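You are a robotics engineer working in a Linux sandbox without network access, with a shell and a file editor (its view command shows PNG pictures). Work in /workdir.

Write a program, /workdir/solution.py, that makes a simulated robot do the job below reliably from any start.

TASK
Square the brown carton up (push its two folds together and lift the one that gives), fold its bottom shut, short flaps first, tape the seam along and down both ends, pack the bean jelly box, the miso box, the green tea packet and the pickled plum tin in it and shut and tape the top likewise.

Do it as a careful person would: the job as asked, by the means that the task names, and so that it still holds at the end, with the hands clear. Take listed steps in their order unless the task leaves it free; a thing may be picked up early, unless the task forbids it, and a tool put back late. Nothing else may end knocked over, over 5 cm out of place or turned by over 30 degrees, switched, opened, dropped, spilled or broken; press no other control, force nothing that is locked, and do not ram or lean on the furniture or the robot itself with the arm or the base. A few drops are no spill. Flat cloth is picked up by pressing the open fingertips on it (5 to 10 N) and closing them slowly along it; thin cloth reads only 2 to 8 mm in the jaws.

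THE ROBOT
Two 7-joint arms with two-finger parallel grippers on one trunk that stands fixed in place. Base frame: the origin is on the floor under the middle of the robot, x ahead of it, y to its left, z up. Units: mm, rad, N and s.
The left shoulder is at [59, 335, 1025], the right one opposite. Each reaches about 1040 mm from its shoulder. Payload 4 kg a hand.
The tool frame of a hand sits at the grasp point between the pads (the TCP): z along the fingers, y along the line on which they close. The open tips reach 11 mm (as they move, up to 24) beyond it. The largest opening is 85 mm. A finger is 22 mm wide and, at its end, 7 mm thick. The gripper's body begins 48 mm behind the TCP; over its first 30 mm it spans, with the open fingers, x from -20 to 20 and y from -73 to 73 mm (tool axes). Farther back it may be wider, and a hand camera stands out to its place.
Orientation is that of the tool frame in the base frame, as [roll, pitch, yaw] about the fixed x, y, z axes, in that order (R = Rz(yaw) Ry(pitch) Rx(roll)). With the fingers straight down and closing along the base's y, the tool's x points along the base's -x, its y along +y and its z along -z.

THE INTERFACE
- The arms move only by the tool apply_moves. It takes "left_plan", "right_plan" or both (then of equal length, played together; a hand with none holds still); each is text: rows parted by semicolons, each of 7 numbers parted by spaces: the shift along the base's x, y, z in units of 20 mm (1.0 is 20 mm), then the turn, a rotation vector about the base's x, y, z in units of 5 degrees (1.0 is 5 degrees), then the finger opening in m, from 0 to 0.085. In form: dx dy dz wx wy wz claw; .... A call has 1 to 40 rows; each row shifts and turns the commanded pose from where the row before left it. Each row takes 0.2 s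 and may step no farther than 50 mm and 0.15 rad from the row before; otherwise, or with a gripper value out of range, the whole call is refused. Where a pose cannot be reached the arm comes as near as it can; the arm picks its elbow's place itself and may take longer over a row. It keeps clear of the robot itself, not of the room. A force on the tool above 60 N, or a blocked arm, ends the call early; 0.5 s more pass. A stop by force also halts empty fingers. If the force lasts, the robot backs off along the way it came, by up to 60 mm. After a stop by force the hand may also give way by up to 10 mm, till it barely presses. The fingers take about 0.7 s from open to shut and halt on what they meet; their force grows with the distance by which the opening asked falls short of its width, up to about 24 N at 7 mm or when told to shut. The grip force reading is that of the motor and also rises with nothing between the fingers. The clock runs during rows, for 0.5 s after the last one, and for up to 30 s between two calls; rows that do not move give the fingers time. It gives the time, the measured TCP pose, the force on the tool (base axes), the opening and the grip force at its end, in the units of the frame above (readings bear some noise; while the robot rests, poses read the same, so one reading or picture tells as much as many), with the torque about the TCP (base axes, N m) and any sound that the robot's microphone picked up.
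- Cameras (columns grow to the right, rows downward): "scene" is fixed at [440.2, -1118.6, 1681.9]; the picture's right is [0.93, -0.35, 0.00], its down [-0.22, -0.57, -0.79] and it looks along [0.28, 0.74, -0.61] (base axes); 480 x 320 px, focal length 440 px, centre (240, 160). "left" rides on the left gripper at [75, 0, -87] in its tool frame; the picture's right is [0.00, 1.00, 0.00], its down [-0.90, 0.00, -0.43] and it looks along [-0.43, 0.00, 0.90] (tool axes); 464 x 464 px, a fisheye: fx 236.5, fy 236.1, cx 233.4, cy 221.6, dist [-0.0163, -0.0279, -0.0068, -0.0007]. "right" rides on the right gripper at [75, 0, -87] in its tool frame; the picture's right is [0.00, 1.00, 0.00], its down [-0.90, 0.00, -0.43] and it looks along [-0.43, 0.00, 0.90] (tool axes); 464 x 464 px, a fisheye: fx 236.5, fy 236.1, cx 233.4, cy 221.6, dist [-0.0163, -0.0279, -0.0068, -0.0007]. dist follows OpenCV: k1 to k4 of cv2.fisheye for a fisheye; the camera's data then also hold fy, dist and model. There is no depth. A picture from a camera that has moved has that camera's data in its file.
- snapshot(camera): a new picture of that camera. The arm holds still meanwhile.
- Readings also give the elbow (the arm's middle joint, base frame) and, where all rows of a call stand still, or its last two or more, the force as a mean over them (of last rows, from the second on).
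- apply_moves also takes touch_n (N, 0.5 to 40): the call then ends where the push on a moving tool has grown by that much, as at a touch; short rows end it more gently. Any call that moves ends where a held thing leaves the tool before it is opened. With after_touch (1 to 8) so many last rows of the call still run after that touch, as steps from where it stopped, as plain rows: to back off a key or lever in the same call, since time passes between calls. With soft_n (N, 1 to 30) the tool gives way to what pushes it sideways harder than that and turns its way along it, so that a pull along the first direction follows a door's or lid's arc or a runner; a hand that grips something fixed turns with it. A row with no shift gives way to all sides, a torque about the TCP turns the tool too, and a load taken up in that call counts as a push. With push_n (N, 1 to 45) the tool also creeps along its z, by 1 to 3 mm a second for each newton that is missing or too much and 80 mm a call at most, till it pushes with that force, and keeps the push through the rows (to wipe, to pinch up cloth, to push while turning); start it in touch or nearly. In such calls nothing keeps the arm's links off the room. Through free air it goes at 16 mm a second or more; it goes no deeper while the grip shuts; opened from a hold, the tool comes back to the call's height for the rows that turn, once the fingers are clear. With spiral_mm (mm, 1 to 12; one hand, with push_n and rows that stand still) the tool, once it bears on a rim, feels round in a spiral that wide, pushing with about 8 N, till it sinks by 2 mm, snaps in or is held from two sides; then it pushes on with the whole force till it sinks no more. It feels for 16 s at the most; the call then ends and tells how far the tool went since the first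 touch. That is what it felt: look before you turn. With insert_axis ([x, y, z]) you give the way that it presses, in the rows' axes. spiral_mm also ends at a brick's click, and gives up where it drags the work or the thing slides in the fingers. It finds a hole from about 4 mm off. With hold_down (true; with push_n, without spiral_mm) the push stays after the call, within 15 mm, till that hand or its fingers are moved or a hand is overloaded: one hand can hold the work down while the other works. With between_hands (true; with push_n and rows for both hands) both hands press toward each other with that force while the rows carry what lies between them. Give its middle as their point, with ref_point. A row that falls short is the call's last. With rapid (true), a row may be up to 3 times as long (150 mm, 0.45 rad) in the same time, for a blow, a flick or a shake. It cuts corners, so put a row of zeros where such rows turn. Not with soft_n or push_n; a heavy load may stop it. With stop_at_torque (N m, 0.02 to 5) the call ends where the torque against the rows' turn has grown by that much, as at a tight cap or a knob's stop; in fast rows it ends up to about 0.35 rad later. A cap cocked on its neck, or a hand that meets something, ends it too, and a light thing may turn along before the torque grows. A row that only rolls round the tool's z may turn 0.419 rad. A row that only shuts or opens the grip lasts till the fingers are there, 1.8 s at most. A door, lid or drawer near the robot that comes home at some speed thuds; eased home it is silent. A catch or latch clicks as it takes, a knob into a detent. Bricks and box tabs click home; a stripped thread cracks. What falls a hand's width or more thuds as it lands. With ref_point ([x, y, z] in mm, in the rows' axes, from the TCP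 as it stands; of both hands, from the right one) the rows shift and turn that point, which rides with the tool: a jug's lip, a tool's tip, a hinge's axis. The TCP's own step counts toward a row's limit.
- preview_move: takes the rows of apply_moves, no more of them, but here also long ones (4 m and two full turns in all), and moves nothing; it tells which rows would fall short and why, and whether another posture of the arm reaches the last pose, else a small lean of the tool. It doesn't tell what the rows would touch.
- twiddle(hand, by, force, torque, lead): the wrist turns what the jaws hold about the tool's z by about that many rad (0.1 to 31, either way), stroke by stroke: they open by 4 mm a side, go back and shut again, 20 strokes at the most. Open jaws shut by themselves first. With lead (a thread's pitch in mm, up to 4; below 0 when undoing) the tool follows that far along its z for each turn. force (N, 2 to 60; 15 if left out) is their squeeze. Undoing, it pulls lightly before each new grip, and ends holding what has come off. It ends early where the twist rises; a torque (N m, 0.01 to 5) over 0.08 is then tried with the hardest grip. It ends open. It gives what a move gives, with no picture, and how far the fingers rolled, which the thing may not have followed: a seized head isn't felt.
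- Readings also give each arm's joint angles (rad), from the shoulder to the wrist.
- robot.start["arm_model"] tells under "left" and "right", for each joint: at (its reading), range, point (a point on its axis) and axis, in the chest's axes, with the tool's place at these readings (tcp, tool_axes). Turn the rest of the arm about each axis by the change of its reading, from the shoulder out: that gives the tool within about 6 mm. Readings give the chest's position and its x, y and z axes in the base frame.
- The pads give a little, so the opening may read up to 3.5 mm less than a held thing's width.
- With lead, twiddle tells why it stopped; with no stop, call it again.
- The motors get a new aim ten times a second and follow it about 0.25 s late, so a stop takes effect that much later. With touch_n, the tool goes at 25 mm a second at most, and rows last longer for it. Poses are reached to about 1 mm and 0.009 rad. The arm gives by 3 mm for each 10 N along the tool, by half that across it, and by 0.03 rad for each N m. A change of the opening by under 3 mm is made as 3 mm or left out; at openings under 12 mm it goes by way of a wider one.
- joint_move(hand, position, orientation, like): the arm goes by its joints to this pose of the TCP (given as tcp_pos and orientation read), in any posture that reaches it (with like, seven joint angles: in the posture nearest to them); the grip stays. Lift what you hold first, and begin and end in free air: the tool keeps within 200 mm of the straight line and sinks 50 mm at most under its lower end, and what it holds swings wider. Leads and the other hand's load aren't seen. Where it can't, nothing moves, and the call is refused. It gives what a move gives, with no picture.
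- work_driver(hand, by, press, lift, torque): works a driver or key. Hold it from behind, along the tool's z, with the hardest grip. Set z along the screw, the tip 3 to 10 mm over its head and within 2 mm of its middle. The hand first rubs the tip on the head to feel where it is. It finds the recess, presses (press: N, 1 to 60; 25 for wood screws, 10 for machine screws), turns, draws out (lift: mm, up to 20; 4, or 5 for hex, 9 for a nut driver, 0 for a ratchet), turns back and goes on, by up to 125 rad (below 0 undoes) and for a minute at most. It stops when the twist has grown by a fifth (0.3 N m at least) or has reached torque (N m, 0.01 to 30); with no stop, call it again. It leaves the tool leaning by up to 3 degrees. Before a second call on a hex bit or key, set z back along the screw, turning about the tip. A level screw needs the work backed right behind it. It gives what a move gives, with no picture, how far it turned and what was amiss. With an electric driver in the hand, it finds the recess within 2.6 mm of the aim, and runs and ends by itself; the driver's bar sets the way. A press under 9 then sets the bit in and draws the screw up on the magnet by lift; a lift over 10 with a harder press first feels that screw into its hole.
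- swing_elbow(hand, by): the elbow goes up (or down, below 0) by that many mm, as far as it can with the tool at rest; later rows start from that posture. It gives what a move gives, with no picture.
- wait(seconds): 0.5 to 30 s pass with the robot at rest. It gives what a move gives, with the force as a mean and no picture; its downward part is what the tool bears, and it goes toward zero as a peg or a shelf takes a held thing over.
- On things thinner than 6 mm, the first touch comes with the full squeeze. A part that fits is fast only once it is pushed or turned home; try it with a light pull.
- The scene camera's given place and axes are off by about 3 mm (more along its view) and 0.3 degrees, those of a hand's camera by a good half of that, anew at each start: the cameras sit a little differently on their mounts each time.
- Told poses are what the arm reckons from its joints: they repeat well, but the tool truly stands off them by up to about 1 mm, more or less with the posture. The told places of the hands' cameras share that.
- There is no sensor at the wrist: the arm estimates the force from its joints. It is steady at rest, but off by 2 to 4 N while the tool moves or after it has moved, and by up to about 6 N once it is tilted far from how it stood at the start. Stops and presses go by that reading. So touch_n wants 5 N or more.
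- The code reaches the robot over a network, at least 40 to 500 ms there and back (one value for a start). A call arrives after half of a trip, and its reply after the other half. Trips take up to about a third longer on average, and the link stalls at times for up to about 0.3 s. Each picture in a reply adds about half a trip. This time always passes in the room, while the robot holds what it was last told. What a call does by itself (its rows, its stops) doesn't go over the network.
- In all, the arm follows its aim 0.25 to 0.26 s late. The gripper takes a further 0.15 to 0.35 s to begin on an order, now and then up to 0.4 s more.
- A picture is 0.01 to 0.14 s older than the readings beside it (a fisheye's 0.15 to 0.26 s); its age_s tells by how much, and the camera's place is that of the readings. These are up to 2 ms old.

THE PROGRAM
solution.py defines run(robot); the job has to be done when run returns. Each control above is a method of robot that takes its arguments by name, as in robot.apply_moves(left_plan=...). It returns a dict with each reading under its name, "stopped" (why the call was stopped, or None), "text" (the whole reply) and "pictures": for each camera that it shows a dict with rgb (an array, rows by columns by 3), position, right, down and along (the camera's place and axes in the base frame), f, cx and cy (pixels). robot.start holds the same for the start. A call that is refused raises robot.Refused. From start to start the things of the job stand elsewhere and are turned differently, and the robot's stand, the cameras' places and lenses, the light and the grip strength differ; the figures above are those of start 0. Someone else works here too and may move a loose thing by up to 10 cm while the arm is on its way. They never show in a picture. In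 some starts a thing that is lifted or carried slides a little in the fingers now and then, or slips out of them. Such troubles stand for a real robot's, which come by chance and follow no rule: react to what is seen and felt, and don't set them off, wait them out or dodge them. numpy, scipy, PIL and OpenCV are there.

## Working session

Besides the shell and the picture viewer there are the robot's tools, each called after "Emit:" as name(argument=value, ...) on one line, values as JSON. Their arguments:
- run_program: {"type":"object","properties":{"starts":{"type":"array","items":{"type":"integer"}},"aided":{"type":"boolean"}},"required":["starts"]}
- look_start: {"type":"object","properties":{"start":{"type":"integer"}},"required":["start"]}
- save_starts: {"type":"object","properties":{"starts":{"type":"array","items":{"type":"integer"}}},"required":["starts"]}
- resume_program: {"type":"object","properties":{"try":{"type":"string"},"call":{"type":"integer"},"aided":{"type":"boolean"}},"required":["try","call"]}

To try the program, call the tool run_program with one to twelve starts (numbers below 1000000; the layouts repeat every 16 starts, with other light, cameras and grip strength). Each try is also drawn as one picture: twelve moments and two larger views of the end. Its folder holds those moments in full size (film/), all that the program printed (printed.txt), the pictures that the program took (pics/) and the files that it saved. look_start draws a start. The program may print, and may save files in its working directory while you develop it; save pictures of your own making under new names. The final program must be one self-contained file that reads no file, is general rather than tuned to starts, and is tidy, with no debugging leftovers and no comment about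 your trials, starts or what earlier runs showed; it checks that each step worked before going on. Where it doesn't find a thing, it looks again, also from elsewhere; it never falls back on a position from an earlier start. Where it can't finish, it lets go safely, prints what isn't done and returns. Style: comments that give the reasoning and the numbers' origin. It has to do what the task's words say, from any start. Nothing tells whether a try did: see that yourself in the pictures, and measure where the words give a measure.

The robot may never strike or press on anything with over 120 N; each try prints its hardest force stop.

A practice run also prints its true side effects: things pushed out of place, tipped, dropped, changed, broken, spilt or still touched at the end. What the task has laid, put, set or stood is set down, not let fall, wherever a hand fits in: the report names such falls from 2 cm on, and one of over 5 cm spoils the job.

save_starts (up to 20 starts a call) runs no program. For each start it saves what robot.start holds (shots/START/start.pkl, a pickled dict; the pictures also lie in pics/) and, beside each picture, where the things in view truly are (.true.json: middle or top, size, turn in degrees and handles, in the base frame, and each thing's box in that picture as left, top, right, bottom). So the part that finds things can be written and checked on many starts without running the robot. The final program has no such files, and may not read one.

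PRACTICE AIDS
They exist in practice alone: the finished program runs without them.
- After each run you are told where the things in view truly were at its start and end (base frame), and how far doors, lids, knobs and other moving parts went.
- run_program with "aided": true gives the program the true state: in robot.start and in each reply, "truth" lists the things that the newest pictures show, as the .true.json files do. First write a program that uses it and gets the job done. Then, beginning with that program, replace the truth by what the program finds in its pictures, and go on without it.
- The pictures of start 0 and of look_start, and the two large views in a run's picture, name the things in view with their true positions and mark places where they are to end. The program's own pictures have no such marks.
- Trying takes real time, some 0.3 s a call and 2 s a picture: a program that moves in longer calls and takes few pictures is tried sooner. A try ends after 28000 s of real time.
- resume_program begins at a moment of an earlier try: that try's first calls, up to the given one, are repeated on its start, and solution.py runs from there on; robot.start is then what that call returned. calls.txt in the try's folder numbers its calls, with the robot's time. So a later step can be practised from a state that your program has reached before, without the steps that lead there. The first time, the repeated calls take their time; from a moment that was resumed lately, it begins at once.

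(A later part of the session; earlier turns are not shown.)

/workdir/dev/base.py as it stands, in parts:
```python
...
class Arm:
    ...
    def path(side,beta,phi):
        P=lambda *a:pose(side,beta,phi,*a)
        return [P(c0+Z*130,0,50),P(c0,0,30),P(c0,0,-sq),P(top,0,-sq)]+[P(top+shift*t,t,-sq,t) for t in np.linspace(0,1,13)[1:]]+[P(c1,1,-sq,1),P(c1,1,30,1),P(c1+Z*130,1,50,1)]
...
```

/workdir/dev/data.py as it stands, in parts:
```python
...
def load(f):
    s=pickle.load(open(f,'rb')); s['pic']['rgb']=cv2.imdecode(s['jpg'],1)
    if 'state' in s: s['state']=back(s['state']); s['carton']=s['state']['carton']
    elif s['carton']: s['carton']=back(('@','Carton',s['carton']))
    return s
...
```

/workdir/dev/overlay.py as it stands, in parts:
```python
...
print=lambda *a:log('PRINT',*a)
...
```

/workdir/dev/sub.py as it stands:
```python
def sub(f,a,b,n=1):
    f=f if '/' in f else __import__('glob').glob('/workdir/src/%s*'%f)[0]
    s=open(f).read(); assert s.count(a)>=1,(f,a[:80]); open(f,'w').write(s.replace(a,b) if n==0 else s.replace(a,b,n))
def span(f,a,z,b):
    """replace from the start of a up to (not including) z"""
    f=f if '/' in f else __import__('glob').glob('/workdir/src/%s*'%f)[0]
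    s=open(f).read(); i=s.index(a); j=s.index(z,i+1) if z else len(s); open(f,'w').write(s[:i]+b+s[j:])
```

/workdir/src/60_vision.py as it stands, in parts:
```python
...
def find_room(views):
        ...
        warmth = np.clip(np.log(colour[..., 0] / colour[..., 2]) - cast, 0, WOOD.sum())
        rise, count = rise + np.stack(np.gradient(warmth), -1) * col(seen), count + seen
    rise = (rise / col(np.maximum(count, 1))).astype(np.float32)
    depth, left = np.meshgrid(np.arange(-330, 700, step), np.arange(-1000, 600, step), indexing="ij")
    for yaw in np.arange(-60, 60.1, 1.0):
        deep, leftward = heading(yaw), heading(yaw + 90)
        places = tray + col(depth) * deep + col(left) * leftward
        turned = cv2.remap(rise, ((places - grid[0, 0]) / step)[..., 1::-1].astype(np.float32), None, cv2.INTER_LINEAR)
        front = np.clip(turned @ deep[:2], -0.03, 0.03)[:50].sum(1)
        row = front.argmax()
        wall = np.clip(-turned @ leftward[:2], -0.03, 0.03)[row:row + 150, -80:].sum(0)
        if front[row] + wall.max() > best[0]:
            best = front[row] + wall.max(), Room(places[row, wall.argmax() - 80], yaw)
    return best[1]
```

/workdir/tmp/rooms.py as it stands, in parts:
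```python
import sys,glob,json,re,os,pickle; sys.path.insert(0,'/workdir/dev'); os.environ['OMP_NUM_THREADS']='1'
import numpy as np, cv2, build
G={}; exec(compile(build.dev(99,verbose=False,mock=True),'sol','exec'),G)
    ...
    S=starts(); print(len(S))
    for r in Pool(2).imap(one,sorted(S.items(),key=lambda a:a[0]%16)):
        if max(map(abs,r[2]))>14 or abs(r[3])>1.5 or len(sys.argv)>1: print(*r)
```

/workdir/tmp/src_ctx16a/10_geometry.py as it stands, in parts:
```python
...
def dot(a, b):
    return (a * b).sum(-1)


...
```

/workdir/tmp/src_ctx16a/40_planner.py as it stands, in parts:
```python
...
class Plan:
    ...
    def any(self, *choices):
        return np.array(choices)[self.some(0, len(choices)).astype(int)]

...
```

View /workdir/tmp/m.png

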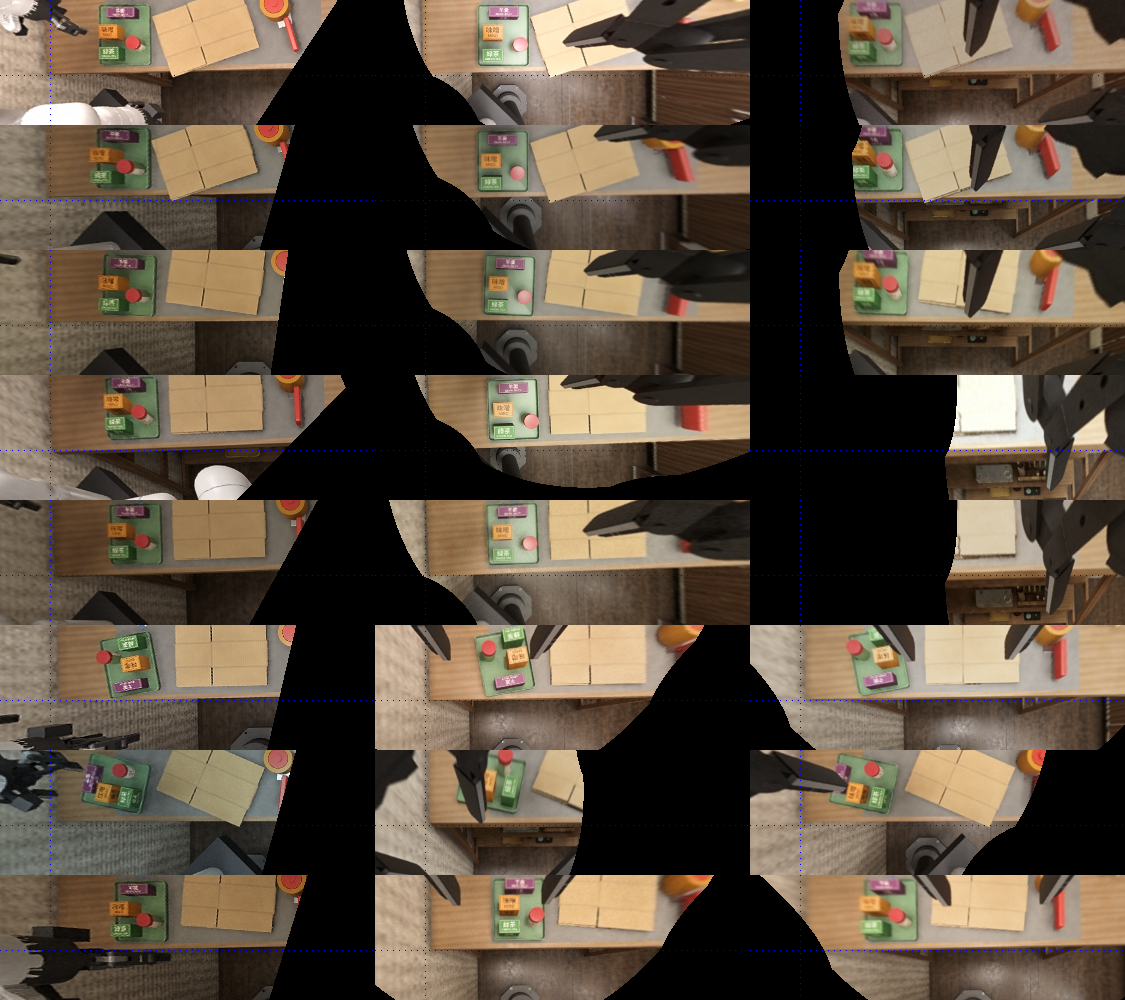

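```bash
cd /workdir; python3 - <<'E'
import sys; sys.path.insert(0,'/workdir/dev')
from sub import *
sub('60','''        front = np.clip(turned @ deep[:2], -0.03, 0.03)[:50].sum(1)
''','''        front = np.clip(turned @ deep[:2], -0.03, 0.03).sum(1)
        front = front[:50] - front[5:55]    # it falls again at the mat, 25 mm behind the edge
''')
sub('/workdir/tmp/rooms.py','''    for r in Pool(2).imap(one,sorted(S.items(),key=lambda a:a[0]%16)):
        if max(map(abs,r[2]))>14 or abs(r[3])>1.5 or len(sys.argv)>1: print(*r)''','''    R=Pool(2).map(one,sorted(S.items(),key=lambda a:a[0]%16))
    for i in range(16):
        rs=[r for r in R if r[1]==i]; y=json.load(open(f'/workdir/dev/layouts/{i}.json'))['room'][1]
        E=np.array([[np.dot(r[2],G['heading'](y)[:2]),np.dot(r[2],G['heading'](y+90)[:2]),r[3]] for r in rs]); m=np.median(E,0)
        print(i,len(rs),np.round(m),[(r[0],np.round(e-m).astype(int).tolist()) for r,e in zip(rs,E) if (np.abs(e-m)>(12,12,1.5)).any()])''')
E
time python3 tmp/rooms.py
```

```text
116
0 4 [10. 10. -1.] []
1 4 [12. 10. -1.] []
2 3 [-0.  2.  0.] []
3 10 [ 4.  7. -0.] [(611, [3, 12, 0])]
4 6 [ 2. -2.  0.] []
5 7 [5. 5. 0.] []
6 6 [0. 0. 0.] [(214, [-5, 15, 0])]
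7 5 [ -4. -10.   0.] []
8 10 [11. -8. -1.] [(312, [-16, -1, 1]), (216, [13, -4, 0])]
9 5 [14.  3. -1.] []
10 14 [ 5. 16.  0.] [(10, [-8, -21, 0]), (122, [1, -12, 0]), (410, [17, 12, -1])]
11 12 [14. 11. -1.] [(507, [14, 7, -1]), (203, [-6, -34, 0]), (715, [-25, -12, 1])]
12 9 [11.  1. -1.] [(108, [-13, -2, 1]), (508, [-12, -4, 1])]
13 12 [ -9. -11.   1.] [(413, [16, 15, -1]), (509, [18, -5, -1])]
14 5 [ 9.  7. -1.] []
15 4 [ -1. -13.   0.] [(207, [0, 13, 0])]
real	1m39.591s
user	2m51.398s
sys	0m11.009s
```

```bash
cd /workdir; grep -h -E "plan square| (squeeze|crack|raise|upright) " runs/078_start6{09,11,12,13,14,15,16,19,20,21,22}/log.txt | sed -E 's/[0-9.>-]*>[0-9.>-]*//g' | awk '/plan square/{p=$0;next} /squeeze/{print p} {print}' | cut -c1-140; cat dev/mk.sh; sed -n 1,40p dev/base.py
```

```text
 plan square the carton =0.72    180s ['l az86 ln31', 'r az-142 ln49']
   20    83 squeeze   L e[ 5 12  1] F[ 1 13  2] g0 R e[ -1 -11   0] F[ -5 -14   1] g39  
   21    91 crack     L e[ 3  5 -1] F[2 6 0] g0 R e[ 0 -4  0] F[-2 -8  1] g37  
   22    99 raise     L e[ 2  2 -1] F[0 4 1] g0 R e[ 2 -2  4] F[ 1 -6  7] g39  
   23   102 upright   L e[1 0 0] F[-1  3  1] g0 R e[ 4  1 15] F[ 4 -3 20] g42  
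 plan square the carton =0.72   112s ['l az92 ln51', 'r az-167 ln49']
   33   118 squeeze   L e[12  8  1] F[ 7 10  1] g0 R e[-7 -7  2] F[ -5 -10  -2] g38  
   34   126 crack     L e[ 5  4 -2] F[5 5 0] g0 R e[-2 -2  1] F[-1 -5  1] g37  
   35   131 raise     L e[14 10 -2] F[10 12  0] g0 R e[-4 -5  7] F[-2 -6 12] g37  
 plan square the carton =0.72   115s ['l az85 ln44', 'r az-134 ln49']
   18    70 squeeze   L e[ 2 11  1] F[-1 13  2] g0 R e[  0 -12   0] F[ -2 -13  -1] g38  
   19    78 crack     L e[1 5 0] F[1 7 1] g0 R e[-1 -4  0] F[-2 -6  0] g36  
   20    83 raise     L e[ 0  7 -2] F[ 2  9 -3] g0 R e[ 1 -4  8] F[-1 -6 10] g38  
   21    85 upright   L e[-2  1 -1] F[ 1  6 -4] g0 R e[ 2  3 15] F[-1  0 17] g40  
 plan square the carton =0.31    126s ['l az74 ln45', 'r az-106 ln44']
   18    82 squeeze   L e[ 1 10  1] F[-4 11  3] g0 R e[  2 -14   1] F[  1 -13  -1] g38  
   19    90 crack     L e[ 0  4 -1] F[ 0  7 -2] g0 R e[ 0 -5  1] F[ 1 -4  1] g37  
   20    96 raise     L e[ 1  6 -1] F[0 5 0] g0 R e[ 1 -5  9] F[ 0 -3  9] g38  
   21    98 upright   L e[0 0 1] F[1 2 1] g0 R e[ 1  2 16] F[-2  1 18] g40  
 plan square the carton =0.69    170s ['l az89 ln45', 'r az-132 ln46']
   17    72 squeeze   L e[ 3 11  0] F[ 2 11  1] g0 R e[ -2 -11   0] F[ -1 -12   1] g38  
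   18    80 crack     L e[1 6 0] F[ 1  6 -2] g0 R e[ 0 -4  0] F[-2 -4  0] g37  
   19    85 raise     L e[ 1  4 -1] F[ 0  5 -1] g0 R e[ 1 -2  4] F[ 0 -2  6] g39  
   21    89 upright   L e[0 1 1] F[-1  4 -4] g0 R e[ 3  1 14] F[-2 -2 20] g40  stopped in row 2 (right hand): the held thing left the tool
 plan square the carton =0.72   137s ['l az90 ln44', 'r az-130 ln49']
   18    75 squeeze   L e[ 3 10  1] F[ 1 12  3] g0 R e[  0 -12   0] F[  2 -11   0] g38  
   19    82 crack     L e[1 4 0] F[1 8 1] g0 R e[ 1 -4  1] F[ 1 -6  2] g37  
   20    87 raise     L e[ 3  9 -3] F[ 2 12  0] g0 R e[ 3 -6 10] F[ 2 -7 12] g38  
   21    90 upright   L e[ 1  1 -1] F[ 3  4 -3] g0 R e[ 3  3 15] F[ 3  0 19] g42  
 plan square the carton =0.69    163s ['l az94 ln50', 'r az-100 ln46']
   44   163 squeeze   L e[12  9  1] F[ 9 10  3] g0 R e[-5 -5  1] F[-11 -12   0] g39  
   45   172 crack     L e[ 5  5 -1] F[5 6 0] g0 R e[-1 -2  0] F[-5 -3  2] g37  
   46   178 raise     L e[ 5  5 -1] F[4 4 1] g0 R e[ 0 -1  4] F[-4 -3 10] g39  
   47   181 upright   L e[1 2 0] F[ 1  2 -2] g0 R e[ 2  3 14] F[-3  2 35] g44  
 plan square the carton =0.75  82s ['l az128 ln31', 'r az-104 ln55']
   29    87 squeeze   L e[-5  8  1] F[-11  10   5] g0 R e[  8 -12   0] F[ 6 -9 -4] g38  
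   30    95 crack     L e[-2  4  0] F[-4  6  1] g0 R e[ 3 -3  2] F[ 0 -4 -2] g36  
   31   101 raise     L e[-3  4  0] F[-5  6 -2] g0 R e[ 4 -3 12] F[ 0 -4  4] g36  
   32   104 upright   L e[-1 -1  0] F[0 0 0] g0 R e[ 1  3 14] F[-1  4  7] g36  
 plan square the carton =0.68    153s ['l az86 ln44', 'r az-164 ln45']
   38   127 squeeze   L e[12  8  1] F[ 9 11  3] g0 R e[-7 -8  1] F[-10  -9   2] g37  
   39   135 crack     L e[ 7  4 -1] F[ 4  4 -1] g0 R e[-1 -3  1] F[-4 -4  1] g36  
   40   140 raise     L e[13  6 -1] F[ 7  7 -2] g0 R e[-2 -5  5] F[-3 -6  9] g37  
 plan square the carton =0.68    125s ['l az84 ln45', 'r az-164 ln45']
   53   207 squeeze   L e[11  8  1] F[ 9 10  3] g0 R e[-8 -8  1] F[-10 -10   3] g36  
   54   216 crack     L e[ 6  4 -1] F[7 5 2] g0 R e[-3 -3  1] F[-3 -2  3] g36  
   55   220 raise     L e[14  7  0] F[ 9  6 -1] g0 R e[-2 -5  4] F[-3 -4 10] g38  
 plan square the carton =0.68    94s ['l az88 ln42', 'r az-163 ln45']
   68   292 squeeze   L e[11  7  1] F[ 9 12  3] g0 R e[-8 -8  1] F[ -9 -10   2] g38  
   70   301 crack     L e[ 5  3 -1] F[5 3 1] g0 R e[-2 -2  1] F[-3 -2  1] g36  stopped in row 27 (right hand): the held thing left the tool
   71   306 raise     L e[ 4  2 -1] F[6 4 0] g0 R e[-1 -1  0] F[-3 -1  3] g36  
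   72   308 upright   L e[2 1 0] F[ 5  3 -2] g0 R e[ 1 -1 14] F[-1  0 38] g40  
 plan square the carton =0.74  53s ['l az148 ln33', 'r az-91 ln55']
   31    88 squeeze   L e[-6  5  1] F[-11  10   9] g0 R e[ 10 -12   3] F[11 -7  3] g38  
   32    96 crack     L e[-2  2 -1] F[-4  4  3] g0 R e[ 4 -3  2] F[ 5 -3  3] g37  
   33   101 raise     L e[-5  3  0] F[-8  5  6] g0 R e[ 5 -3 13] F[ 6 -3 12] g37  
   34   104 upright   L e[-1  1  0] F[-1  0  1] g0 R e[ 1  3 14] F[ 2  2 13] g38  
 plan square the carton =0.73   70s ['l az90 ln44', 'r az-132 ln49']
   75   244 squeeze   L e[ 2 11  1] F[-1 13  4] g0 R e[  0 -11   0] F[ -2 -17  -1] g38  
   76   252 crack     L e[2 5 0] F[1 8 1] g0 R e[ 0 -3  0] F[ 0 -7 -1] g37  
   77   256 raise     L e[ 3  7 -1] F[ 1 10 -2] g0 R e[ 1 -5  8] F[ 0 -9 13] g37  
   78   259 upright   L e[0 2 0] F[ 0  5 -3] g0 R e[ 3  2 12] F[ 2 -2 21] g39  
#!/bin/bash
# usage: mk.sh  (body on stdin)
cd /workdir; cat dev/base.py > solution.py; cat >> solution.py; python3 -m py_compile solution.py
import numpy as np, cv2, json, time, pickle, re
_rec=[]
from scipy.spatial.transform import Rotation as Rot
np.set_printoptions(precision=1, suppress=True, linewidth=200)
def A(*a): return np.array(a, float)
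def unit(v): v=np.asarray(v,float); return v/np.linalg.norm(v)
def frame(z, y):
    z=unit(z); y=unit(np.asarray(y,float)-z*np.dot(y,z)); return np.column_stack([np.cross(y,z),y,z])
def framex(z, x):
    z=unit(z); x=unit(np.asarray(x,float)-z*np.dot(x,z)); return np.column_stack([x,np.cross(z,x),z])
def rot(axis,deg): return Rot.from_rotvec(unit(axis)*np.radians(deg)).as_matrix()
X,Y,Z=np.eye(3)
DOWN=frame([0,0,-1],[0,1,0])
HANDS=('left','right')
class Bot:
    def __init__(s, robot):
        s.r=robot; s.last=robot.start; s.T={}; s.gun=False
        s.grip={h:min(85,max(0,robot.start[h+'_finger_gap'])) for h in HANDS}
        for h in HANDS:
            if s.grip[h]<2 or robot.start[h+'_finger_force']>10: s.grip[h]=0
        s.cmd={h:(s.pos(h),s.R(h)) for h in HANDS}
    def pos(s,h): return np.array(s.last[h+'_tcp_pos'],float)
    def R(s,h): return Rot.from_euler('xyz',s.last[h+'_orientation']).as_matrix()
    def F(s,h): return np.array(s.last[h+'_force'],float)
    def go(s,left=None,right=None,step=40,ang=.13,quiet=False,resume=True,**kw):
        "each hand: list of (p,R,g) way points, same length"
        W={h:(w if isinstance(w,list) else [w]) for h,w in(('left',left),('right',right)) if w is not None}
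        cur={h:s.cmd[h] for h in W}; poses={h:[] for h in W}
        for k in range(max(len(w) for w in W.values())):
            seg={};n=1
            for h,w in W.items():
                p,R,g=(tuple(w[min(k,len(w)-1)])+(None,None))[:3]
                p=cur[h][0] if p is None else np.asarray(p,float); R=cur[h][1] if R is None else R
                if g is not None: s.grip[h]=g
                rv=Rot.from_matrix(R@cur[h][1].T).as_rotvec(); d=p-cur[h][0]
                n=max(n,int(np.ceil(np.linalg.norm(d)/step-1e-6)),int(np.ceil(np.linalg.norm(rv)/ang-1e-6)))
                seg[h]=(cur[h],d,rv,s.grip[h]); cur[h]=(p,R)
            for h,(c,d,rv,g) in seg.items():
                poses[h]+=[(c[0]+d*t/n,Rot.from_rotvec(rv*t/n).as_matrix()@c[1],g) for t in range(1,n+1)]
        N=len(next(iter(poses.values()))); i=0
```

```bash
cd /workdir; sed -n 1,166p src/30_things.py
```

```text
# ---------------------------------------------------------------------------------------
# The things of the job. Their sizes are the makers' and were checked in pictures.
# ---------------------------------------------------------------------------------------

TABLE = 740.0
LONG, WIDE, HIGH, FLAP, CARD = 220.0, 150.0, 101.0, 76.0, 3.2   # the carton, inside; its flaps; its card
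SUNK = 4.0      # the short flaps' creases lie this much lower, so that the long flaps shut over them
SLOT = 3.0      # what is cut away at each side of a flap


class Carton:
    """Its axes run along the long walls, across them, and toward the end whose flaps are flaps[1].

    Walls 0 to 3 face -across, +along, +across and -along. skew is the angle between a long
    and a short wall (2 when flat, 90 when square); a flap is at 0 when open and 90 when shut.
    """

    name, colours = "carton", ["card"] * 12

    def __init__(self, centre, axes, skew, flaps=None):
        self.centre, self.axes, self.skew = centre, axes, skew
        self.flaps = np.zeros((2, 4)) if flaps is None else flaps

    def but(self, **changes):
        other = copy.copy(self)
        other.__dict__.update(changes)
        return other

    def folded(self, walls, angle):
        """With the upper flaps of these walls at that angle."""
        flaps = self.flaps.copy()
        flaps[1, walls] = angle
        return self.but(flaps=flaps)

    def wall(self, i):
        """The middle of a wall's inner face, its outward direction, and half its length and height."""
        along, across, _ = self.axes.T
        sign = 1 if i in (1, 2) else -1
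        if i % 2:
            out = along * sind(self.skew) + across * cosd(self.skew)
            return self.centre + sign * along * LONG / 2, sign * out, WIDE / 2, HIGH / 2 - SUNK
        short = across * sind(self.skew) - along * cosd(self.skew)
        return self.centre + sign * short * WIDE / 2, sign * across, LONG / 2, HIGH / 2

    def flap(self, i, end=1):
        """The middle of a flap's crease, the direction to its tip, and the way its outer face looks."""
        middle, out, _, height = self.wall(i)
        up, angle = self.axes[:, 2] * (2 * end - 1), self.flaps[end, i]
        return middle + up * height, up * cosd(angle) - out * sind(angle), out * cosd(angle) + up * sind(angle)

    def on_flap(self, i, radius, shift):
        """A point on an upper flap's outer face, radius from its crease, and the way into that face."""
        crease, tip, out = self.flap(i)
        return crease + col(radius) * tip + CARD * out + shift, -out

    def solids(self):
        """For each wall: the wall, its flaps[0] and its flaps[1]."""
        plates = []
        for i in range(4):
            middle, out, length, height = self.wall(i)
            plates.append(solid(middle + out * CARD / 2, frame(out, self.axes[:, 2]), (length, height, CARD / 2)))
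            for end in (0, 1):
                crease, tip, out = self.flap(i, end)
                plates.append(solid(crease + tip * FLAP / 2 + out * CARD / 2, frame(out, tip),
                                    (length - SLOT, FLAP / 2, CARD / 2)))
        return np.vstack(plates)

    looks = solids

    def moved(self, numbers):
        """Shifted along x and y, turned about the upright, and skewed, unless it lies flat."""
        carton = self.turned(turn(Z, numbers[2]), self.centre + level(numbers))
        return carton.but(skew=self.skew + numbers[3] * (self.skew > 5)).resting()

    def resting(self):
        return self.but(centre=self.centre + Z * (TABLE - corners(self.solids())[..., 2].min()))

    def turned(self, spin, centre):
        return self.but(centre=centre, axes=spin @ self.axes)

    def facing(self, yaw):
        """The same standing carton, named so that flaps[1] are the upper ones and along is nearest to yaw."""
        along, across, up = self.axes.T
        flaps, skew = self.flaps, self.skew
        if up[2] < 0:
            across, up, flaps, skew = -across, -up, flaps[::-1, [2, 1, 0, 3]], 180 - skew
        if along @ heading(yaw) < 0:
            along, across, flaps = -along, -across, flaps[:, [2, 3, 0, 1]]
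        return Carton(self.centre, np.column_stack([along, across, up]), skew, flaps)


def block(size, centre=(0, 0, 0), yaw=0):
    return solid(np.array(centre, float), turn(Z, yaw), np.array(size, float) / 2)


def drum(diameter, height, centre=(0, 0, 0), count=4):
    """An upright cylinder, as so many crossed blocks."""
    return np.vstack([block((diameter, diameter * np.tan(np.pi / 2 / count), height), centre, k * 180 / count) for k in range(count)])


GUN, TRAY, TRAY_FLOOR = "tape gun", "tray", 4.0
JELLY, MISO, TEA, TIN = GOODS = ("bean jelly box", "miso box", "green tea packet", "pickled plum tin")

# The tape gun's frame: x from the handle to the head, z up as it lies on its side, 29 mm above the table.
GUN_HEIGHT, HANDLE_Y = 29.0, -18.0
ROLL, ROLL_RADIUS = np.array([38.0, 9.0, 0.0]), 54.0
ROLLER, ROLLER_RADIUS = np.array([142.0, -50.5, 0.0]), 12.0
HANDLE = block((130, 22, 34), (-88, HANDLE_Y, 0))
GUN_BALLS = np.array(
    [(x, HANDLE_Y, 0, 17, 15) for x in (-138, -108, -78)]
    + [(*(ROLL + heading(a) * (ROLL_RADIUS - 14))[:2], z, 14, 6) for a in range(0, 360, 40) for z in (-15, 15)]
    + [(*ROLLER[:2], z, 0, 4) for z in (-22, 0, 22)]
    + [(x, y, z, r, 2) for x, y, r in ((128, -27, 0), (105, -30, 8)) for z in (-22, 22)], float)

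# For each thing: the blocks that it fills, and, with their colours, those by which it is known in pictures.
SHAPES = {name: (block(size), [(block(size), colour)]) for name, size, colour in (
    (JELLY, (110, 38, 28), "purple"), (MISO, (70, 52, 40), "orange"), (TEA, (75, 48, 36), "deep green"))}
SHAPES[TIN] = drum(52, 43), [(drum(52, 10, (0, 0, 16.5), 7), "red")]    # its lid; the rest is a mirror
SHAPES[TRAY] = block((200, 240, 14)), [(block((194, 234, 12)), "green")]
SHAPES[GUN] = (np.vstack([HANDLE, drum(2 * ROLL_RADIUS, 58, ROLL), block((76, 44, 58), (118, -40, 0), -10)]),
               [(HANDLE, "red"), (drum(74, 49, ROLL, 7), "red")]
               + [(block((18, 19, 48), ROLL + heading(a) * (ROLL_RADIUS - 9), a), "orange") for a in range(0, 360, 20)])


class Thing:
    """A rigid thing, by its name and where its frame is."""

    def __init__(self, name, centre, axes):
        self.name, self.centre, self.axes = name, centre, axes
        self.colours = [colour for blocks, colour in SHAPES[name][1] for _ in blocks]

    def place(self, blocks, grow=0.0):
        """Its blocks in the room, grown by what its place may be off; upward by less, as its height is known."""
        axes = self.axes @ blocks[:, 3:12].reshape(-1, 3, 3)
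        return np.hstack([self.centre + blocks[:, :3] @ self.axes.T, axes.reshape(-1, 9),
                          blocks[:, 12:] + grow - max(grow - 3, 0) * np.abs(axes[:, 2])])

    def solids(self, grow=0.0):
        return self.place(SHAPES[self.name][0], grow)

    def looks(self):
        return self.place(np.vstack([blocks for blocks, _ in SHAPES[self.name][1]]))

    def turned(self, spin, centre):
        return Thing(self.name, centre, spin @ self.axes)

    def moved(self, numbers):
        return self.turned(turn(Z, numbers[2]), self.centre + level(numbers))

    def outline(self):
        """Its length, width and height as it lies, and the bearing of its length."""
        size = 2 * SHAPES[self.name][0][0, 12:] if self.name != TIN else np.array([52.0, 52.0, 43.0])
        upright = np.abs(self.axes[2]).argmax()
        length, width = sorted({0, 1, 2} - {upright}, key=lambda axis: -size[axis])
        return size[[length, width, upright]], bearing(self.axes[:, length])

    def resting(self, floor=TABLE):
        return Thing(self.name, self.centre + Z * (floor - corners(self.solids())[..., 2].min()), self.axes)


def near(one, other, mm=8, degrees=4):
    return norm(one.centre - other.centre) < mm and np.degrees(norm(rotvec(one.axes @ other.axes.T))) < degrees
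```

```bash
cd /workdir; awk -v a=5 -v b=8 '/^==/{k=$2} k>=7&&k<=b' runs/078_start619/log.txt | sed -E 's/[0-9.>-]*>[0-9.>-]*//g' | grep -v -E "^ +[0-9]+ +[0-9]+ +(R|L) " | cut -c1-250 | head -70; echo; awk '/^==/{k=$2} k>=17' runs/078_start612/log.txt | sed -E 's/[0-9.>-]*>[0-9.>-]*//g' | cut -c1-250
```

```text
== 7 tape the bottom  call 141  t=443
 plan slide the tape gun =1.00 1.00 1s ['r az-146 ln35']
  146   458 hover     R e[0 0 0] F[-3  1 -3] g50  
  148   463 on        R e[0 0 0] F[-2  1 -1] g50  
  150   468 slide     R e[0 0 0] F[ 0  2 -2] g22  
 plan take the tape gun =1.00 1.00 1s ['r az-145 ln30']
  155   479 hover     R e[0 0 0] F[-1  1  0] g50  
  157   483 on        R e[-1  1  0] F[-1  0  0] g50  
  159   490 up        R e[0 1 0] F[-2  0 -7] g22  
   grip call 160 place [-49.8 -18.   -4.5] slant 48 stayed False centre err [-2.  0.  2.]
 PLAN FAIL tape the seam ['']
      why: -0.14 apart round49 link0-[   0    0 -205] ; 0.53 r reach over7 ; 0.94 r down58 link7 s9
FAILED 7 tape the bottom call 160 NoWay('no way to tape the seam') 
PRINT As I went to tape the bottom: no way to tape the seam.
 plan look =1.00 1.00 0s ['r az-153 ln19']
      unconvincing tape gun call 163 0.58/71/1.0 (no truth)
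 plan look =1.00 1.00 0s ['r az-151 ln19']
== 7 tape the bottom  call 165  t=540 AGAIN
 plan take the tape gun =1.00 1.00 2s ['r az-146 ln30']
  168   550 hover     R e[0 1 0] F[-1  0 -3] g50  
  170   555 on        R e[0 0 1] F[-1  1 -1] g50  
  172   562 up        R e[-1  1  0] F[ 0  2 -6] g22  
   grip call 173 place [-51.1 -18.   -2.3] slant 55 stayed False centre err [-1.  1. -0.]
 plan tape the seam =0.71  34s ['r az-145 ln65', 'l az94 ln49']
   grip call 180 place [-53.2 -18.   -0.5] slant 55 stayed True centre err [ 1.  1. -1.]
  181   600 start     L e[ 2  0 12] F[-1  1 22] g64  
  188   610 over      R e[-1  0  1] F[-3 -1 -8] g22  
  197   624 make way  L e[0 0 1] F[1 1 0] g0  
  198   626 brace     L e[ 1  0 11] F[-1  1 19] g0  
  207   643 round     R e[-1  1  1] F[-4  2 -4] g22  
  217   655 cut       R e[-5  3  0] F[-8  3 -7] g22  snap
  219   661 let go    R e[0 1 0] F[-4 -1 -9] g22 L e[ 1 -1  0] F[ 1 -2  0] g0  
== 8 put the tape gun back  call 219  t=661
   grip call 220 place [-54.2 -18.   -0.1] slant 56 stayed True centre err [ 2.  1. -2.]
 plan put the tape gun back =1.00 1.00 1s ['r az-146 ln34']
   grip call 226 place [-51.1 -18.   -8.5] slant 49 stayed False centre err [-3. -0.  2.]
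 PLAN FAIL put the tape gun back ['']
      why: 0.19 r on6 [-7 -3 19] s0 ; 0.84 r ease on6[ 0.4  1.2 -0.2  1.   0.3  0.3 -0. ]
FAILED 8 put the tape gun back call 226 NoWay('no way to put the tape gun back') 
PRINT As I went to put the tape gun back: no way to put the tape gun back.
== 8 put the tape gun back  call 226  t=679 AGAIN
   grip call 227 place [-50.1 -18.   -9.7] slant 48 stayed True centre err [-4.  0.  4.]
 PLAN FAIL put the tape gun back ['']
      why: -0.07 r on6 [-7 -3 19] s0 ; 0.68 r ease on6[ 0.4  1.2 -0.2  1.   0.3  0.2 -0. ]
FAILED 8 put the tape gun back call 228 NoWay('no way to put the tape gun back') 
PRINT As I went to put the tape gun back: no way to put the tape gun back.
== 8 put the tape gun back  call 228  t=688 AGAIN
   grip call 229 place [-49.8 -18.  -10.9] slant 48 stayed True centre err [-4.  1.  5.]
 PLAN FAIL put the tape gun back ['']
      why: -0.40 r on6 [-7 -3 19] s0 ; 0.63 r ease on6[ 0.4  1.2 -0.2  1.   0.3  0.2 -0. ]
FAILED 8 put the tape gun back call 230 NoWay('no way to put the tape gun back') 
PRINT As I went to put the tape gun back: no way to put the tape gun back.
== 8 put the tape gun back  call 230  t=693 AGAIN
   grip call 231 place [-49.4 -18.  -10.9] slant 47 stayed True centre err [-4.  1.  5.]
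 PLAN FAIL put the tape gun back ['']
      why: -0.39 r on6 [-7 -3 19] s0 ; 0.60 r ease on6[ 0.4  1.2 -0.2  1.   0.3  0.2 -0. ]
FAILED 8 put the tape gun back call 232 NoWay('no way to put the tape gun back') 
PRINT As I went to put the tape gun back: no way to put the tape gun back.
   grip call 233 place [-51.3 -18.   -6.6] slant 50 stayed True centre err [-2.  0.  2.]
 plan put the tape gun back =0.72  4s ['r az-146 ln40']
   grip call 236 place [-50.1 -18.   -8.4] slant 48 stayed True centre err [-3.  0.  4.]
 plan slide the tape gun =1.00 1.00 2s ['r az-146 ln33']
  244   728 hover     R e[1 0 0] F[-2  0 -2] g50  
  246   733 on        R e[ 0 -1  0] F[-1  1 -1] g50  
  248   738 slide     R e[0 0 0] F[-2 -1  1] g22  
PRINT Not done: put the tape gun back; turn the carton over; put it in place; pack the bean jelly box; pack the miso box; pack the green tea packet; pack the pickled plum tin; fold the top's short flaps and a long one; fold its last flap; tape the to

== 17 tape the top  call 369  t=964
 plan take the tape gun =1.00 1.00 4s ['r az172 ln30']
  375   983 hover     R e[ 1 -1  1] F[-2  0  0] g50  
  377   988 on        R e[1 0 1] F[-2  0  1] g50  
  379   993 up        R e[ 0 -1  0] F[ 0  1 -5] g22  
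   grip call 380 place [-53.  -18.    2.1] slant 51 stayed False centre err [ 1.  0. -4.]
 plan tape the seam =1.00 1.00 4s ['r az-146 ln57', 'l az87 ln32']
   SLIPPED at call 387 joint_move stopped (right hand): the held thing left the tool; the commanded pose is now the measured one {'left': (array([567.3,  21.1, 868.7]), 61.6), 'right': (array([ 787.3, -122.2,  992.4]), 0.0)}
FAILED 17 tape the top call 387 Slipped('it slipped out of the fingers') 
PRINT As I went to tape the top: it slipped out of the fingers.
 plan look =1.00 1.00 0s ['r az-150 ln19']
      unconvincing tape gun call 390 0.67/35/1.8 (no truth)
 plan look =1.00 1.00 0s ['r az-163 ln18']
== 17 tape the top  call 392  t=1034 AGAIN
 PLAN FAIL slide the tape gun ['reach']
      why: right reach 0
FAILED 17 tape the top call 392 NoWay('no way to slide the tape gun') 
PRINT As I went to tape the top: no way to slide the tape gun.
 plan look =1.00 1.00 0s ['r az-122 ln19']
== 17 tape the top  call 394  t=1039 AGAIN
 PLAN FAIL slide the tape gun ['reach']
      why: right reach 0
FAILED 17 tape the top call 394 NoWay('no way to slide the tape gun') 
PRINT As I went to tape the top: no way to slide the tape gun.
 plan look =1.00 1.00 0s ['r az-145 ln17']
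      unconvincing tape gun call 396 0.24/-1/1.6 (no truth)
 plan look =1.00 1.00 0s ['r az-139 ln16']
      unconvincing tape gun call 399 0.29/2/0.4 (no truth)
 plan look =1.00 1.00 0s ['r az-148 ln17']
      unconvincing tape gun call 401 0.46/8/0.2 (no truth)
 plan look =1.00 1.00 0s ['r az173 ln12']
      unconvincing tape gun call 403 0.00/0/0.0 (no truth)
 plan look =1.00 1.00 0s ['r az-154 ln17']
      unconvincing tape gun call 405 0.41/5/0.1 (no truth)
 plan look =1.00 1.00 0s ['r az-94 ln18']
== 17 tape the top  call 407  t=1073 AGAIN
 PLAN FAIL slide the tape gun ['reach']
      why: right reach 0
FAILED 17 tape the top call 407 NoWay('no way to slide the tape gun') 
PRINT As I went to tape the top: no way to slide the tape gun.
PRINT Not done: tape the top; put the tape gun back; slide the tape gun home.
== END call 408 t=1081 {'rip': 18, 'snap': 1}
```

```bash
cd /workdir; grep -l SLIPPED runs/*/log.txt | while read f; do echo $f; grep -h -A1 SLIPPED $f | cut -c1-260; done; python3 - <<'E'
import pickle,glob
for f in sorted(glob.glob('runs/078_start612/shot3[89]*.pkl')):
    s=pickle.load(open(f,'rb')); print(f,s['cam'],s['truth'].get('red tape gun'))
k,s,st=pickle.load(open('runs/078_start612/state52.pkl','rb')); print(s['things']['tape gun'])
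E
python3 dev/multi.py 78_612:390,392,394 1.0 3; grep -n "def gun_grip" -B2 -A62 src/70_plans.py
```

```text
runs/055_start110/log.txt
   SLIPPED at call 241 apply_moves stopped in row 4 (left hand): the held thing left the tool; the commanded pose is now the measured one {'left': (array([659.6, 185.8, 826.9]), 41.7), 'right': (array([ 487.6, -239.7, 1045.3]), 59.7)}
  241   645 lift      L e[0 0 0] F[-1  0  1] g42 
runs/060_start302/log.txt
   SLIPPED at call 288 apply_moves stopped in row 4 (left hand): the held thing left the tool; the commanded pose is now the measured one {'left': (array([611.7,  95.5, 829. ]), 32.8), 'right': (array([ 438. , -310.7, 1069. ]), 59.5)}
  288   777 lift      L e[0 0 0] F[ 1  0 -1] g33 
runs/065_start401/log.txt
   SLIPPED at call 241 apply_moves stopped in row 4 (left hand): the held thing left the tool; the commanded pose is now the measured one {'left': (array([697.5, 192.4, 826.8]), 30.0), 'right': (array([ 459.9, -138.2, 1048.4]), 60.1)}
  241   668 lift      L e[0 0 0] F[ 0 -1  0] g30 
--
   SLIPPED at call 361 joint_move stopped (right hand): the held thing left the tool; the commanded pose is now the measured one {'left': (array([556.7, -15.4, 866.2]), 62.4), 'right': (array([ 736. , -347.6, 1085.3]), 0.0)}
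FAILED 17 tape the top call 361 Slipped('it slipped out of the fingers') 
runs/065_start410/log.txt
   SLIPPED at call 179 joint_move stopped (right hand): the held thing left the tool; the commanded pose is now the measured one {'left': (array([575.3, 247.2, 939.8]), 62.3), 'right': (array([ 787.5,  123.2, 1056.3]), 0.0)}
FAILED 7 tape the bottom call 179 Slipped('it slipped out of the fingers') 
runs/072_start499/log.txt
   SLIPPED at call 565 apply_moves stopped in row 10 (right hand): the held thing left the tool; the commanded pose is now the measured one {'left': (array([ 365.6, -498.9,  868.7]), 0.0), 'right': (array([  98.2, -889.7,  861.4]), 0.0)}
  565  1259 up        R e[  0  -1 -30] F[-2  0  1] g0  
runs/078_start612/log.txt
   SLIPPED at call 387 joint_move stopped (right hand): the held thing left the tool; the commanded pose is now the measured one {'left': (array([567.3,  21.1, 868.7]), 61.6), 'right': (array([ 787.3, -122.2,  992.4]), 0.0)}
FAILED 17 tape the top call 387 Slipped('it slipped out of the fingers') 
runs/078_start612/shot380.pkl right {'name': 'red tape gun', 'centre': [703.0, -437.0, 895.0], 'size': [307.0, 125.0, 58.0], 'yaw': -7.0, 'tilt': 11, 'foot_top_z': [838.0, 952.0], 'handles': [[610.0, -443.0, 912.0]]}
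runs/078_start612/shot390.pkl right None
runs/078_start612/shot392.pkl right None
runs/078_start612/shot394.pkl right None
runs/078_start612/shot396.pkl right None
runs/078_start612/shot399.pkl right None
('@', 'Thing', {'name': 'tape gun', 'centre': array([794.58022784,  32.2120523 , 803.        ]), 'axes': array([[ 3.55854657e-01,  1.03754928e-16,  9.34541312e-01],
       [-9.34541312e-01,  3.95078034e-17,  3.55854657e-01],
       [ 0.00000000e+00, -1.00000000e+00,  1.11022302e-16]]), 'colours': ['red', 'red', 'red', 'red', 'red', 'red', 'red', 'red', 'orange', 'orange', 'orange', 'orange', 'orange', 'orange', 'orange', 'orange', 'orange', 'orange', 'orange', 'orange', 'orange', 'orange', 'orange', 'orange', 'orange', 'orange']})
338-
339-
340:def gun_grip(slant=60, spot=-48):
341-    """The tool's place and axes in the gun's frame, the fingers slant degrees off the handle.
342-
343-    The pads resist only 0.28 N m about their closing line, so to carry the gun they hold the handle near the roll.
344-    """
345-    return vec(spot, HANDLE_Y, 0), frame(vec(cosd(slant), 0, -sind(slant)), -Y)
346-
347-
348-def at_gun(gun, grip, gap):
349-    return Pose(gun.centre + apply(gun.axes, grip[0]), gun.axes @ grip[1], gap)
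350-
351-
352-def plan_gun(plan, gun, grip, solids, gap=50):
353-    """Down to the gun as it lies and up with it; or, backward, putting it down."""
354-    pose, rearward = at_gun(gun, grip, gap), plan.some(0, 60)
355-    plan.cost = {"right": rearward / 300}
356-    high = pose + Z * col(plan.some(120, 160)) - gun.axes[:, 0] * col(rearward)
357-    plan.add("start", solids, right=high)
358-    plan.add("hover", solids, right=pose.back(30) + Z * 35)
359-    plan.add("on", solids, right=pose)
360-    plan.add("up", solids, right=pose + Z * 25)
361-    plan.add("up", solids, right=high)
362-
363-
364-def plan_gun_slide(plan, gun, goal, solids):
365-    """The right hand, held flat for reach, takes the gun by its handle's end and slides it to goal."""
366-    grip = gun_grip(plan.some(28, 60), plan.some(-135, -100))
367-    before, after = (np.vstack([solids, thing.solids()]) for thing in (gun, goal))
368-    plan.add("start", before, right=at_gun(gun, grip, 50).back(50) + Z * 75)
369-    plan.add("hover", before, right=at_gun(gun, grip, 50).back(30) + Z * 35)
370-    plan.add("on", before, right=at_gun(gun, grip, 50))
371-    plan.add("slide", solids, right=at_gun(goal, grip, 50))
372-    plan.add("leave", after, right=at_gun(goal, grip, 50).back(30) + Z * 15)
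373-    plan.add("leave", after, right=at_gun(goal, grip, 50).back(50) + Z * 75)
374-    plan.result = goal
375-
376-
377-TAB = 46.0      # how far the tape runs down each end: nearly half its height
378-LANDING = 14.0  # how far in from the edge the roller comes down on the top
379-
380-
381-def plan_tape(plan, carton, grip, holding, solids):
382-    """The roller goes up the far end, along the seam and down the near end, where the blade cuts.
383-
384-    The handle leans toward the way of travel. On the near end the blade meets the card when that
385-    lean is 42 degrees: so the gun comes down at well over that, and is then tipped to cut.
386-    The left hand, holding, keeps both flaps down till 80 mm of tape do so; then it makes way
387-    and presses beside the seam with shut fingers, which keeps the carton from sliding. On a
388-    second try it may be there already.
389-    """
390-    plan.busy, plan.through = ("left",), ("right",)
391-    far, end = carton.axes[:, 0], LONG / 2 + CARD
392-    top = carton.centre + Z * (HIGH / 2 + CARD)
393-    first, middle, last = plan.some(-25, 8), plan.some(0, 40), plan.some(54, 59)
394-    plan.cost = {"right": np.abs(first + 8) / 200}
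395-
396-    point, into = carton.on_flap(2, plan.some(14, 24), far * col(plan.some(-45, 45)))
397-    brace = touch(point, turn(far, plan.some(-25, 0)) @ turn(Z, plan.some(-50, 8)) @ holding.tool, 0, into) if holding.gap else holding
398-
399-    def add(stage, point, normal, lean, press=0.0, off=0.0, **left):
400-        nose = -Z * col(cosd(lean)) + far * col(sind(lean))
401-        side = far * col(cosd(lean)) + Z * col(sind(lean))
402-        axes = np.stack([nose, side, np.cross(nose, side)], -1)
```

View /workdir/tmp/m.png

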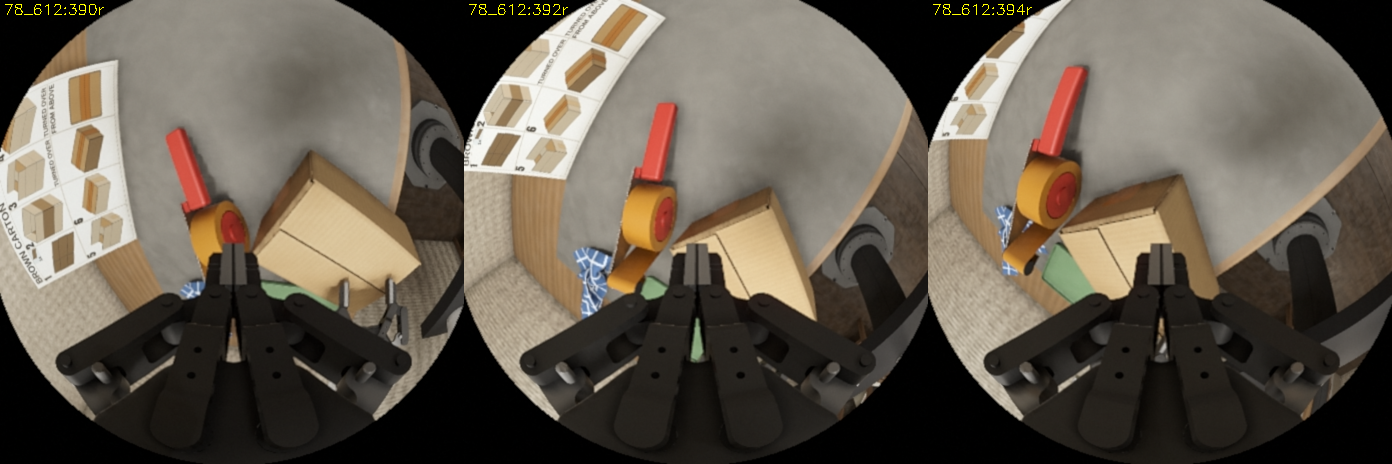

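```bash
cd /workdir; for r in 065_start401 065_start410; do echo $r; awk '/SLIPPED.*joint_move/{f=1} {a[NR]=$0} f&&!d{for(i=NR-6;i<NR;i++)print a[i]; d=1} f{print}' runs/$r/log.txt | sed -E 's/[0-9.>-]*>[0-9.>-]*//g' | cut -c1-200 | head -22; done; sed -n 378,392p runs/078_start612/calls.txt; python3 - <<'E'
import pickle,glob
for r,lo in(('065_start401',362),('065_start410',180)):
    for f in sorted(glob.glob(f'runs/{r}/shot*.pkl')):
        n=int(f[-7:-4])
        if lo<=n<lo+14:
            s=pickle.load(open(f,'rb')); print(f,s['cam'],s['truth'].get('red tape gun'))
E
sed -n 402,440p src/70_plans.py
```

```text
065_start401
  353   963 hover     R e[ 0 -1  1] F[1 1 1] g50 
      unconvincing tray call 354 0.00/0/0.0 (no truth)
  355   968 on        R e[ 0 -1  0] F[1 2 1] g50 
  357   973 up        R e[ 0 -1  0] F[ 0  1 -4] g22 
   grip call 358 place [-49.9 -18.    5. ] slant 61 stayed True centre err [ 0.  0. -3.]
 plan tape the seam =0.93  9s ['r az-148 ln68', 'l az93 ln54']
   SLIPPED at call 361 joint_move stopped (right hand): the held thing left the tool; the commanded pose is now the measured one {'left': (array([556.7, -15.4, 866.2]), 62.4), 'right': (array([ 736. ,
FAILED 17 tape the top call 361 Slipped('it slipped out of the fingers') 
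PRINT As I went to tape the top: it slipped out of the fingers.
 plan look =1.00 1.00 0s ['r az-143 ln18']
== 17 tape the top  call 363  t=992 AGAIN
 plan take the tape gun =1.00 1.00 1s ['r az146 ln30']
      unconvincing tray call 366 0.00/0/0.0 (no truth)
  367  1004 hover     R e[0 0 1] F[-2  1  1] g50 
      unconvincing tray call 368 0.00/0/0.0 (no truth)
  369  1009 on        R e[0 0 0] F[0 3 1] g50 
  371  1014 up        R e[-1 -1 -1] F[-1  2 -1] g22 
   grip call 372 place [-48.2 -18.    1.7] slant 59 stayed True centre err [ 1.  1. -2.]
 plan tape the seam =1.00 1.00 5s ['r az-149 ln67', 'l az90 ln55']
   grip call 376 place [-47.1 -18.    0.7] slant 59 stayed True centre err [-1.  1. -1.]
  377  1031           R e[ 4 -5  1] F[ 7 -2 -6] g22 heard: rip
  378  1032           R e[ 4 -5  1] F[ 7 -2 -6] g22 
065_start410
  169   556           R e[0 0 6] F[2 1 4] g22 L e[ 1  0 12] F[-2 -1 21] g64 
  171   561           R e[ 0  0 -1] F[ 0 -1 -3] g22 L e[ 4 -1 12] F[ 1 -3 20] g64 
== 7 tape the bottom  call 171  t=561 AGAIN
 plan tape the seam =0.90  73s ['r az-146 ln57', 'l az91 ln55']
   grip call 173 place [-38.3 -18.   -0.2] slant 87 stayed False centre err [-4. -3.  2.]
 plan tape the seam =0.85  22s ['r az-121 ln87', 'l az97 ln44']
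   SLIPPED at call 179 joint_move stopped (right hand): the held thing left the tool; the commanded pose is now the measured one {'left': (array([575.3, 247.2, 939.8]), 62.3), 'right': (array([ 787.5,
FAILED 7 tape the bottom call 179 Slipped('it slipped out of the fingers') 
PRINT As I went to tape the bottom: it slipped out of the fingers.
 plan look =1.00  2s ['r az-143 ln19']
      unconvincing tape gun call 183 0.29/2/0.2 (no truth)
 plan look =0.91  1s ['r az-145 ln19']
      unconvincing tape gun call 185 0.00/0/0.0 (no truth)
 plan look =0.93  3s ['r az-137 ln19']
      unconvincing tape gun call 187 0.26/4/6.5 (no truth)
 plan look =0.91  1s ['r az-157 ln19']
      unconvincing tape gun call 189 0.09/-2/0.0 (no truth)
 plan look =1.00  1s ['r az-145 ln19']
      unconvincing tape gun call 191 0.37/26/4.1 (no truth)
 PLAN FAIL look ['reach', 'reach', 'reach']
      why: right reach 0
      why: right reach 0
378 989.1 s apply_moves
379 992.7 s apply_moves
380 992.8 s snapshot
381 1004.1 s joint_move
382 1007.3 s joint_move
383 1010.5 s joint_move
384 1013.8 s joint_move
385 1017.0 s joint_move
386 1020.0 s joint_move
387 1023.0 s joint_move
388 1025.6 s joint_move
389 1028.0 s joint_move
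390 1028.1 s snapshot
391 1033.5 s joint_move
392 1033.6 s snapshot
runs/065_start401/shot363.pkl right None
runs/065_start401/shot366.pkl right {'name': 'red tape gun', 'centre': [837.0, -359.0, 769.0], 'size': [307.0, 125.0, 58.0], 'yaw': -33.0, 'tilt': 0, 'foot_top_z': [740.0, 798.0], 'handles': [[749.0, -323.0, 769.0]]}
runs/065_start401/shot368.pkl right {'name': 'red tape gun', 'centre': [837.0, -359.0, 769.0], 'size': [307.0, 125.0, 58.0], 'yaw': -33.0, 'tilt': 0, 'foot_top_z': [740.0, 798.0], 'handles': [[749.0, -323.0, 769.0]]}
runs/065_start401/shot372.pkl right {'name': 'red tape gun', 'centre': [835.0, -359.0, 925.0], 'size': [307.0, 125.0, 58.0], 'yaw': -33.0, 'tilt': 0, 'foot_top_z': [895.0, 954.0], 'handles': [[747.0, -323.0, 924.0]]}
runs/065_start410/shot183.pkl right None
runs/065_start410/shot185.pkl right None
runs/065_start410/shot187.pkl right None
runs/065_start410/shot189.pkl right None
runs/065_start410/shot191.pkl right None
runs/065_start410/shot192.pkl right None
        axes = np.stack([nose, side, np.cross(nose, side)], -1)
        out = Z * cosd(normal) + far * sind(normal)
        place = top + point + out * (ROLLER_RADIUS + off) + axes @ (grip[0] - ROLLER)
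        plan.add(stage, solids[:1] if "cut" in stage else solids, right=Pose(place, axes @ grip[1], 0, -out * press), **left)

    add("start", far * end - Z * TAB, 90, first, off=26, left=holding.pressing(-Z * HOLD))
    for depth in (TAB, *np.linspace(TAB, 8, 5)):
        add("up", far * end - Z * depth, 90, first, 12)
    # The flaps' layers form steps at the edge. Pressed on these, the roller hangs and the gun is prised out of line.
    for way, normal, off, t in ((0, 80, -6, 0), (0, 45, 2, 0.1), (0, 10, 4, 0.2), (LANDING, 0, 4, 0.3)):
        add("over", far * (end - way), normal, first + (middle - first) * t, off=off)
    for t in (0, *np.linspace(0, 1, 7)):
        add("on", far * (end - LANDING - (85 - LANDING) * t), 0, first + (middle - first) * (0.3 + 0.7 * t), 4)
    plan.add("make way", solids, left=holding + Z * 16)
    plan.add("make way", solids, left=brace + Z * 16)
    plan.add("brace", solids, left=brace.pressing(-Z * HOLD))
    for t in np.linspace(0, 1, 9)[1:]:
        add("along", far * (end - 85 - (2 * end - 95) * t), 0, middle + (last - middle) * min(1.3 * t, 1), 4 + 3 * t)
    for depth, normal, press in ((0, 0, 6), (0, -25, 2), (0, -60, -4), (10, -90, -5)):
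        add("round", -far * end - Z * depth, normal, last, press)
    for depth in (12, *np.linspace(12, TAB - 2, 8)):
        add("down", -far * end - Z * depth, -90, last, 12)
    add("cut", -far * end - Z * (TAB - 2), -90, 40, 11)
    add("cut again", -far * end - Z * (TAB - 2), -90, 33, 13)
    add("leave", -far * end - Z * TAB, -90, 40, off=12)
    add("leave", -far * end + Z * 20, -90, 32, off=55)
    plan.add("let go", solids, left=brace + Z * 25)
    plan.add("let go", solids, left=brace.back(70) + Z * 70)


def plan_pack(plan, hand, thing, spare, carton, foot, solids_at_tray, solids):
    """A hand that opens spare mm wider than a thing takes it by its long sides and stands it in the carton, on foot."""
    size, lengthwise = thing.outline()
    round_ = thing.name == TIN and abs(thing.axes[2, 2]) > 0.7
    along, across, _ = carton.axes.T
    gap = size[1] + spare
    lean = plan.some(-16, 32)
    # In the thing's frame: the hand leans along its length, farther if the camera is on the upper side.
    tool = aim(180, lean)
```

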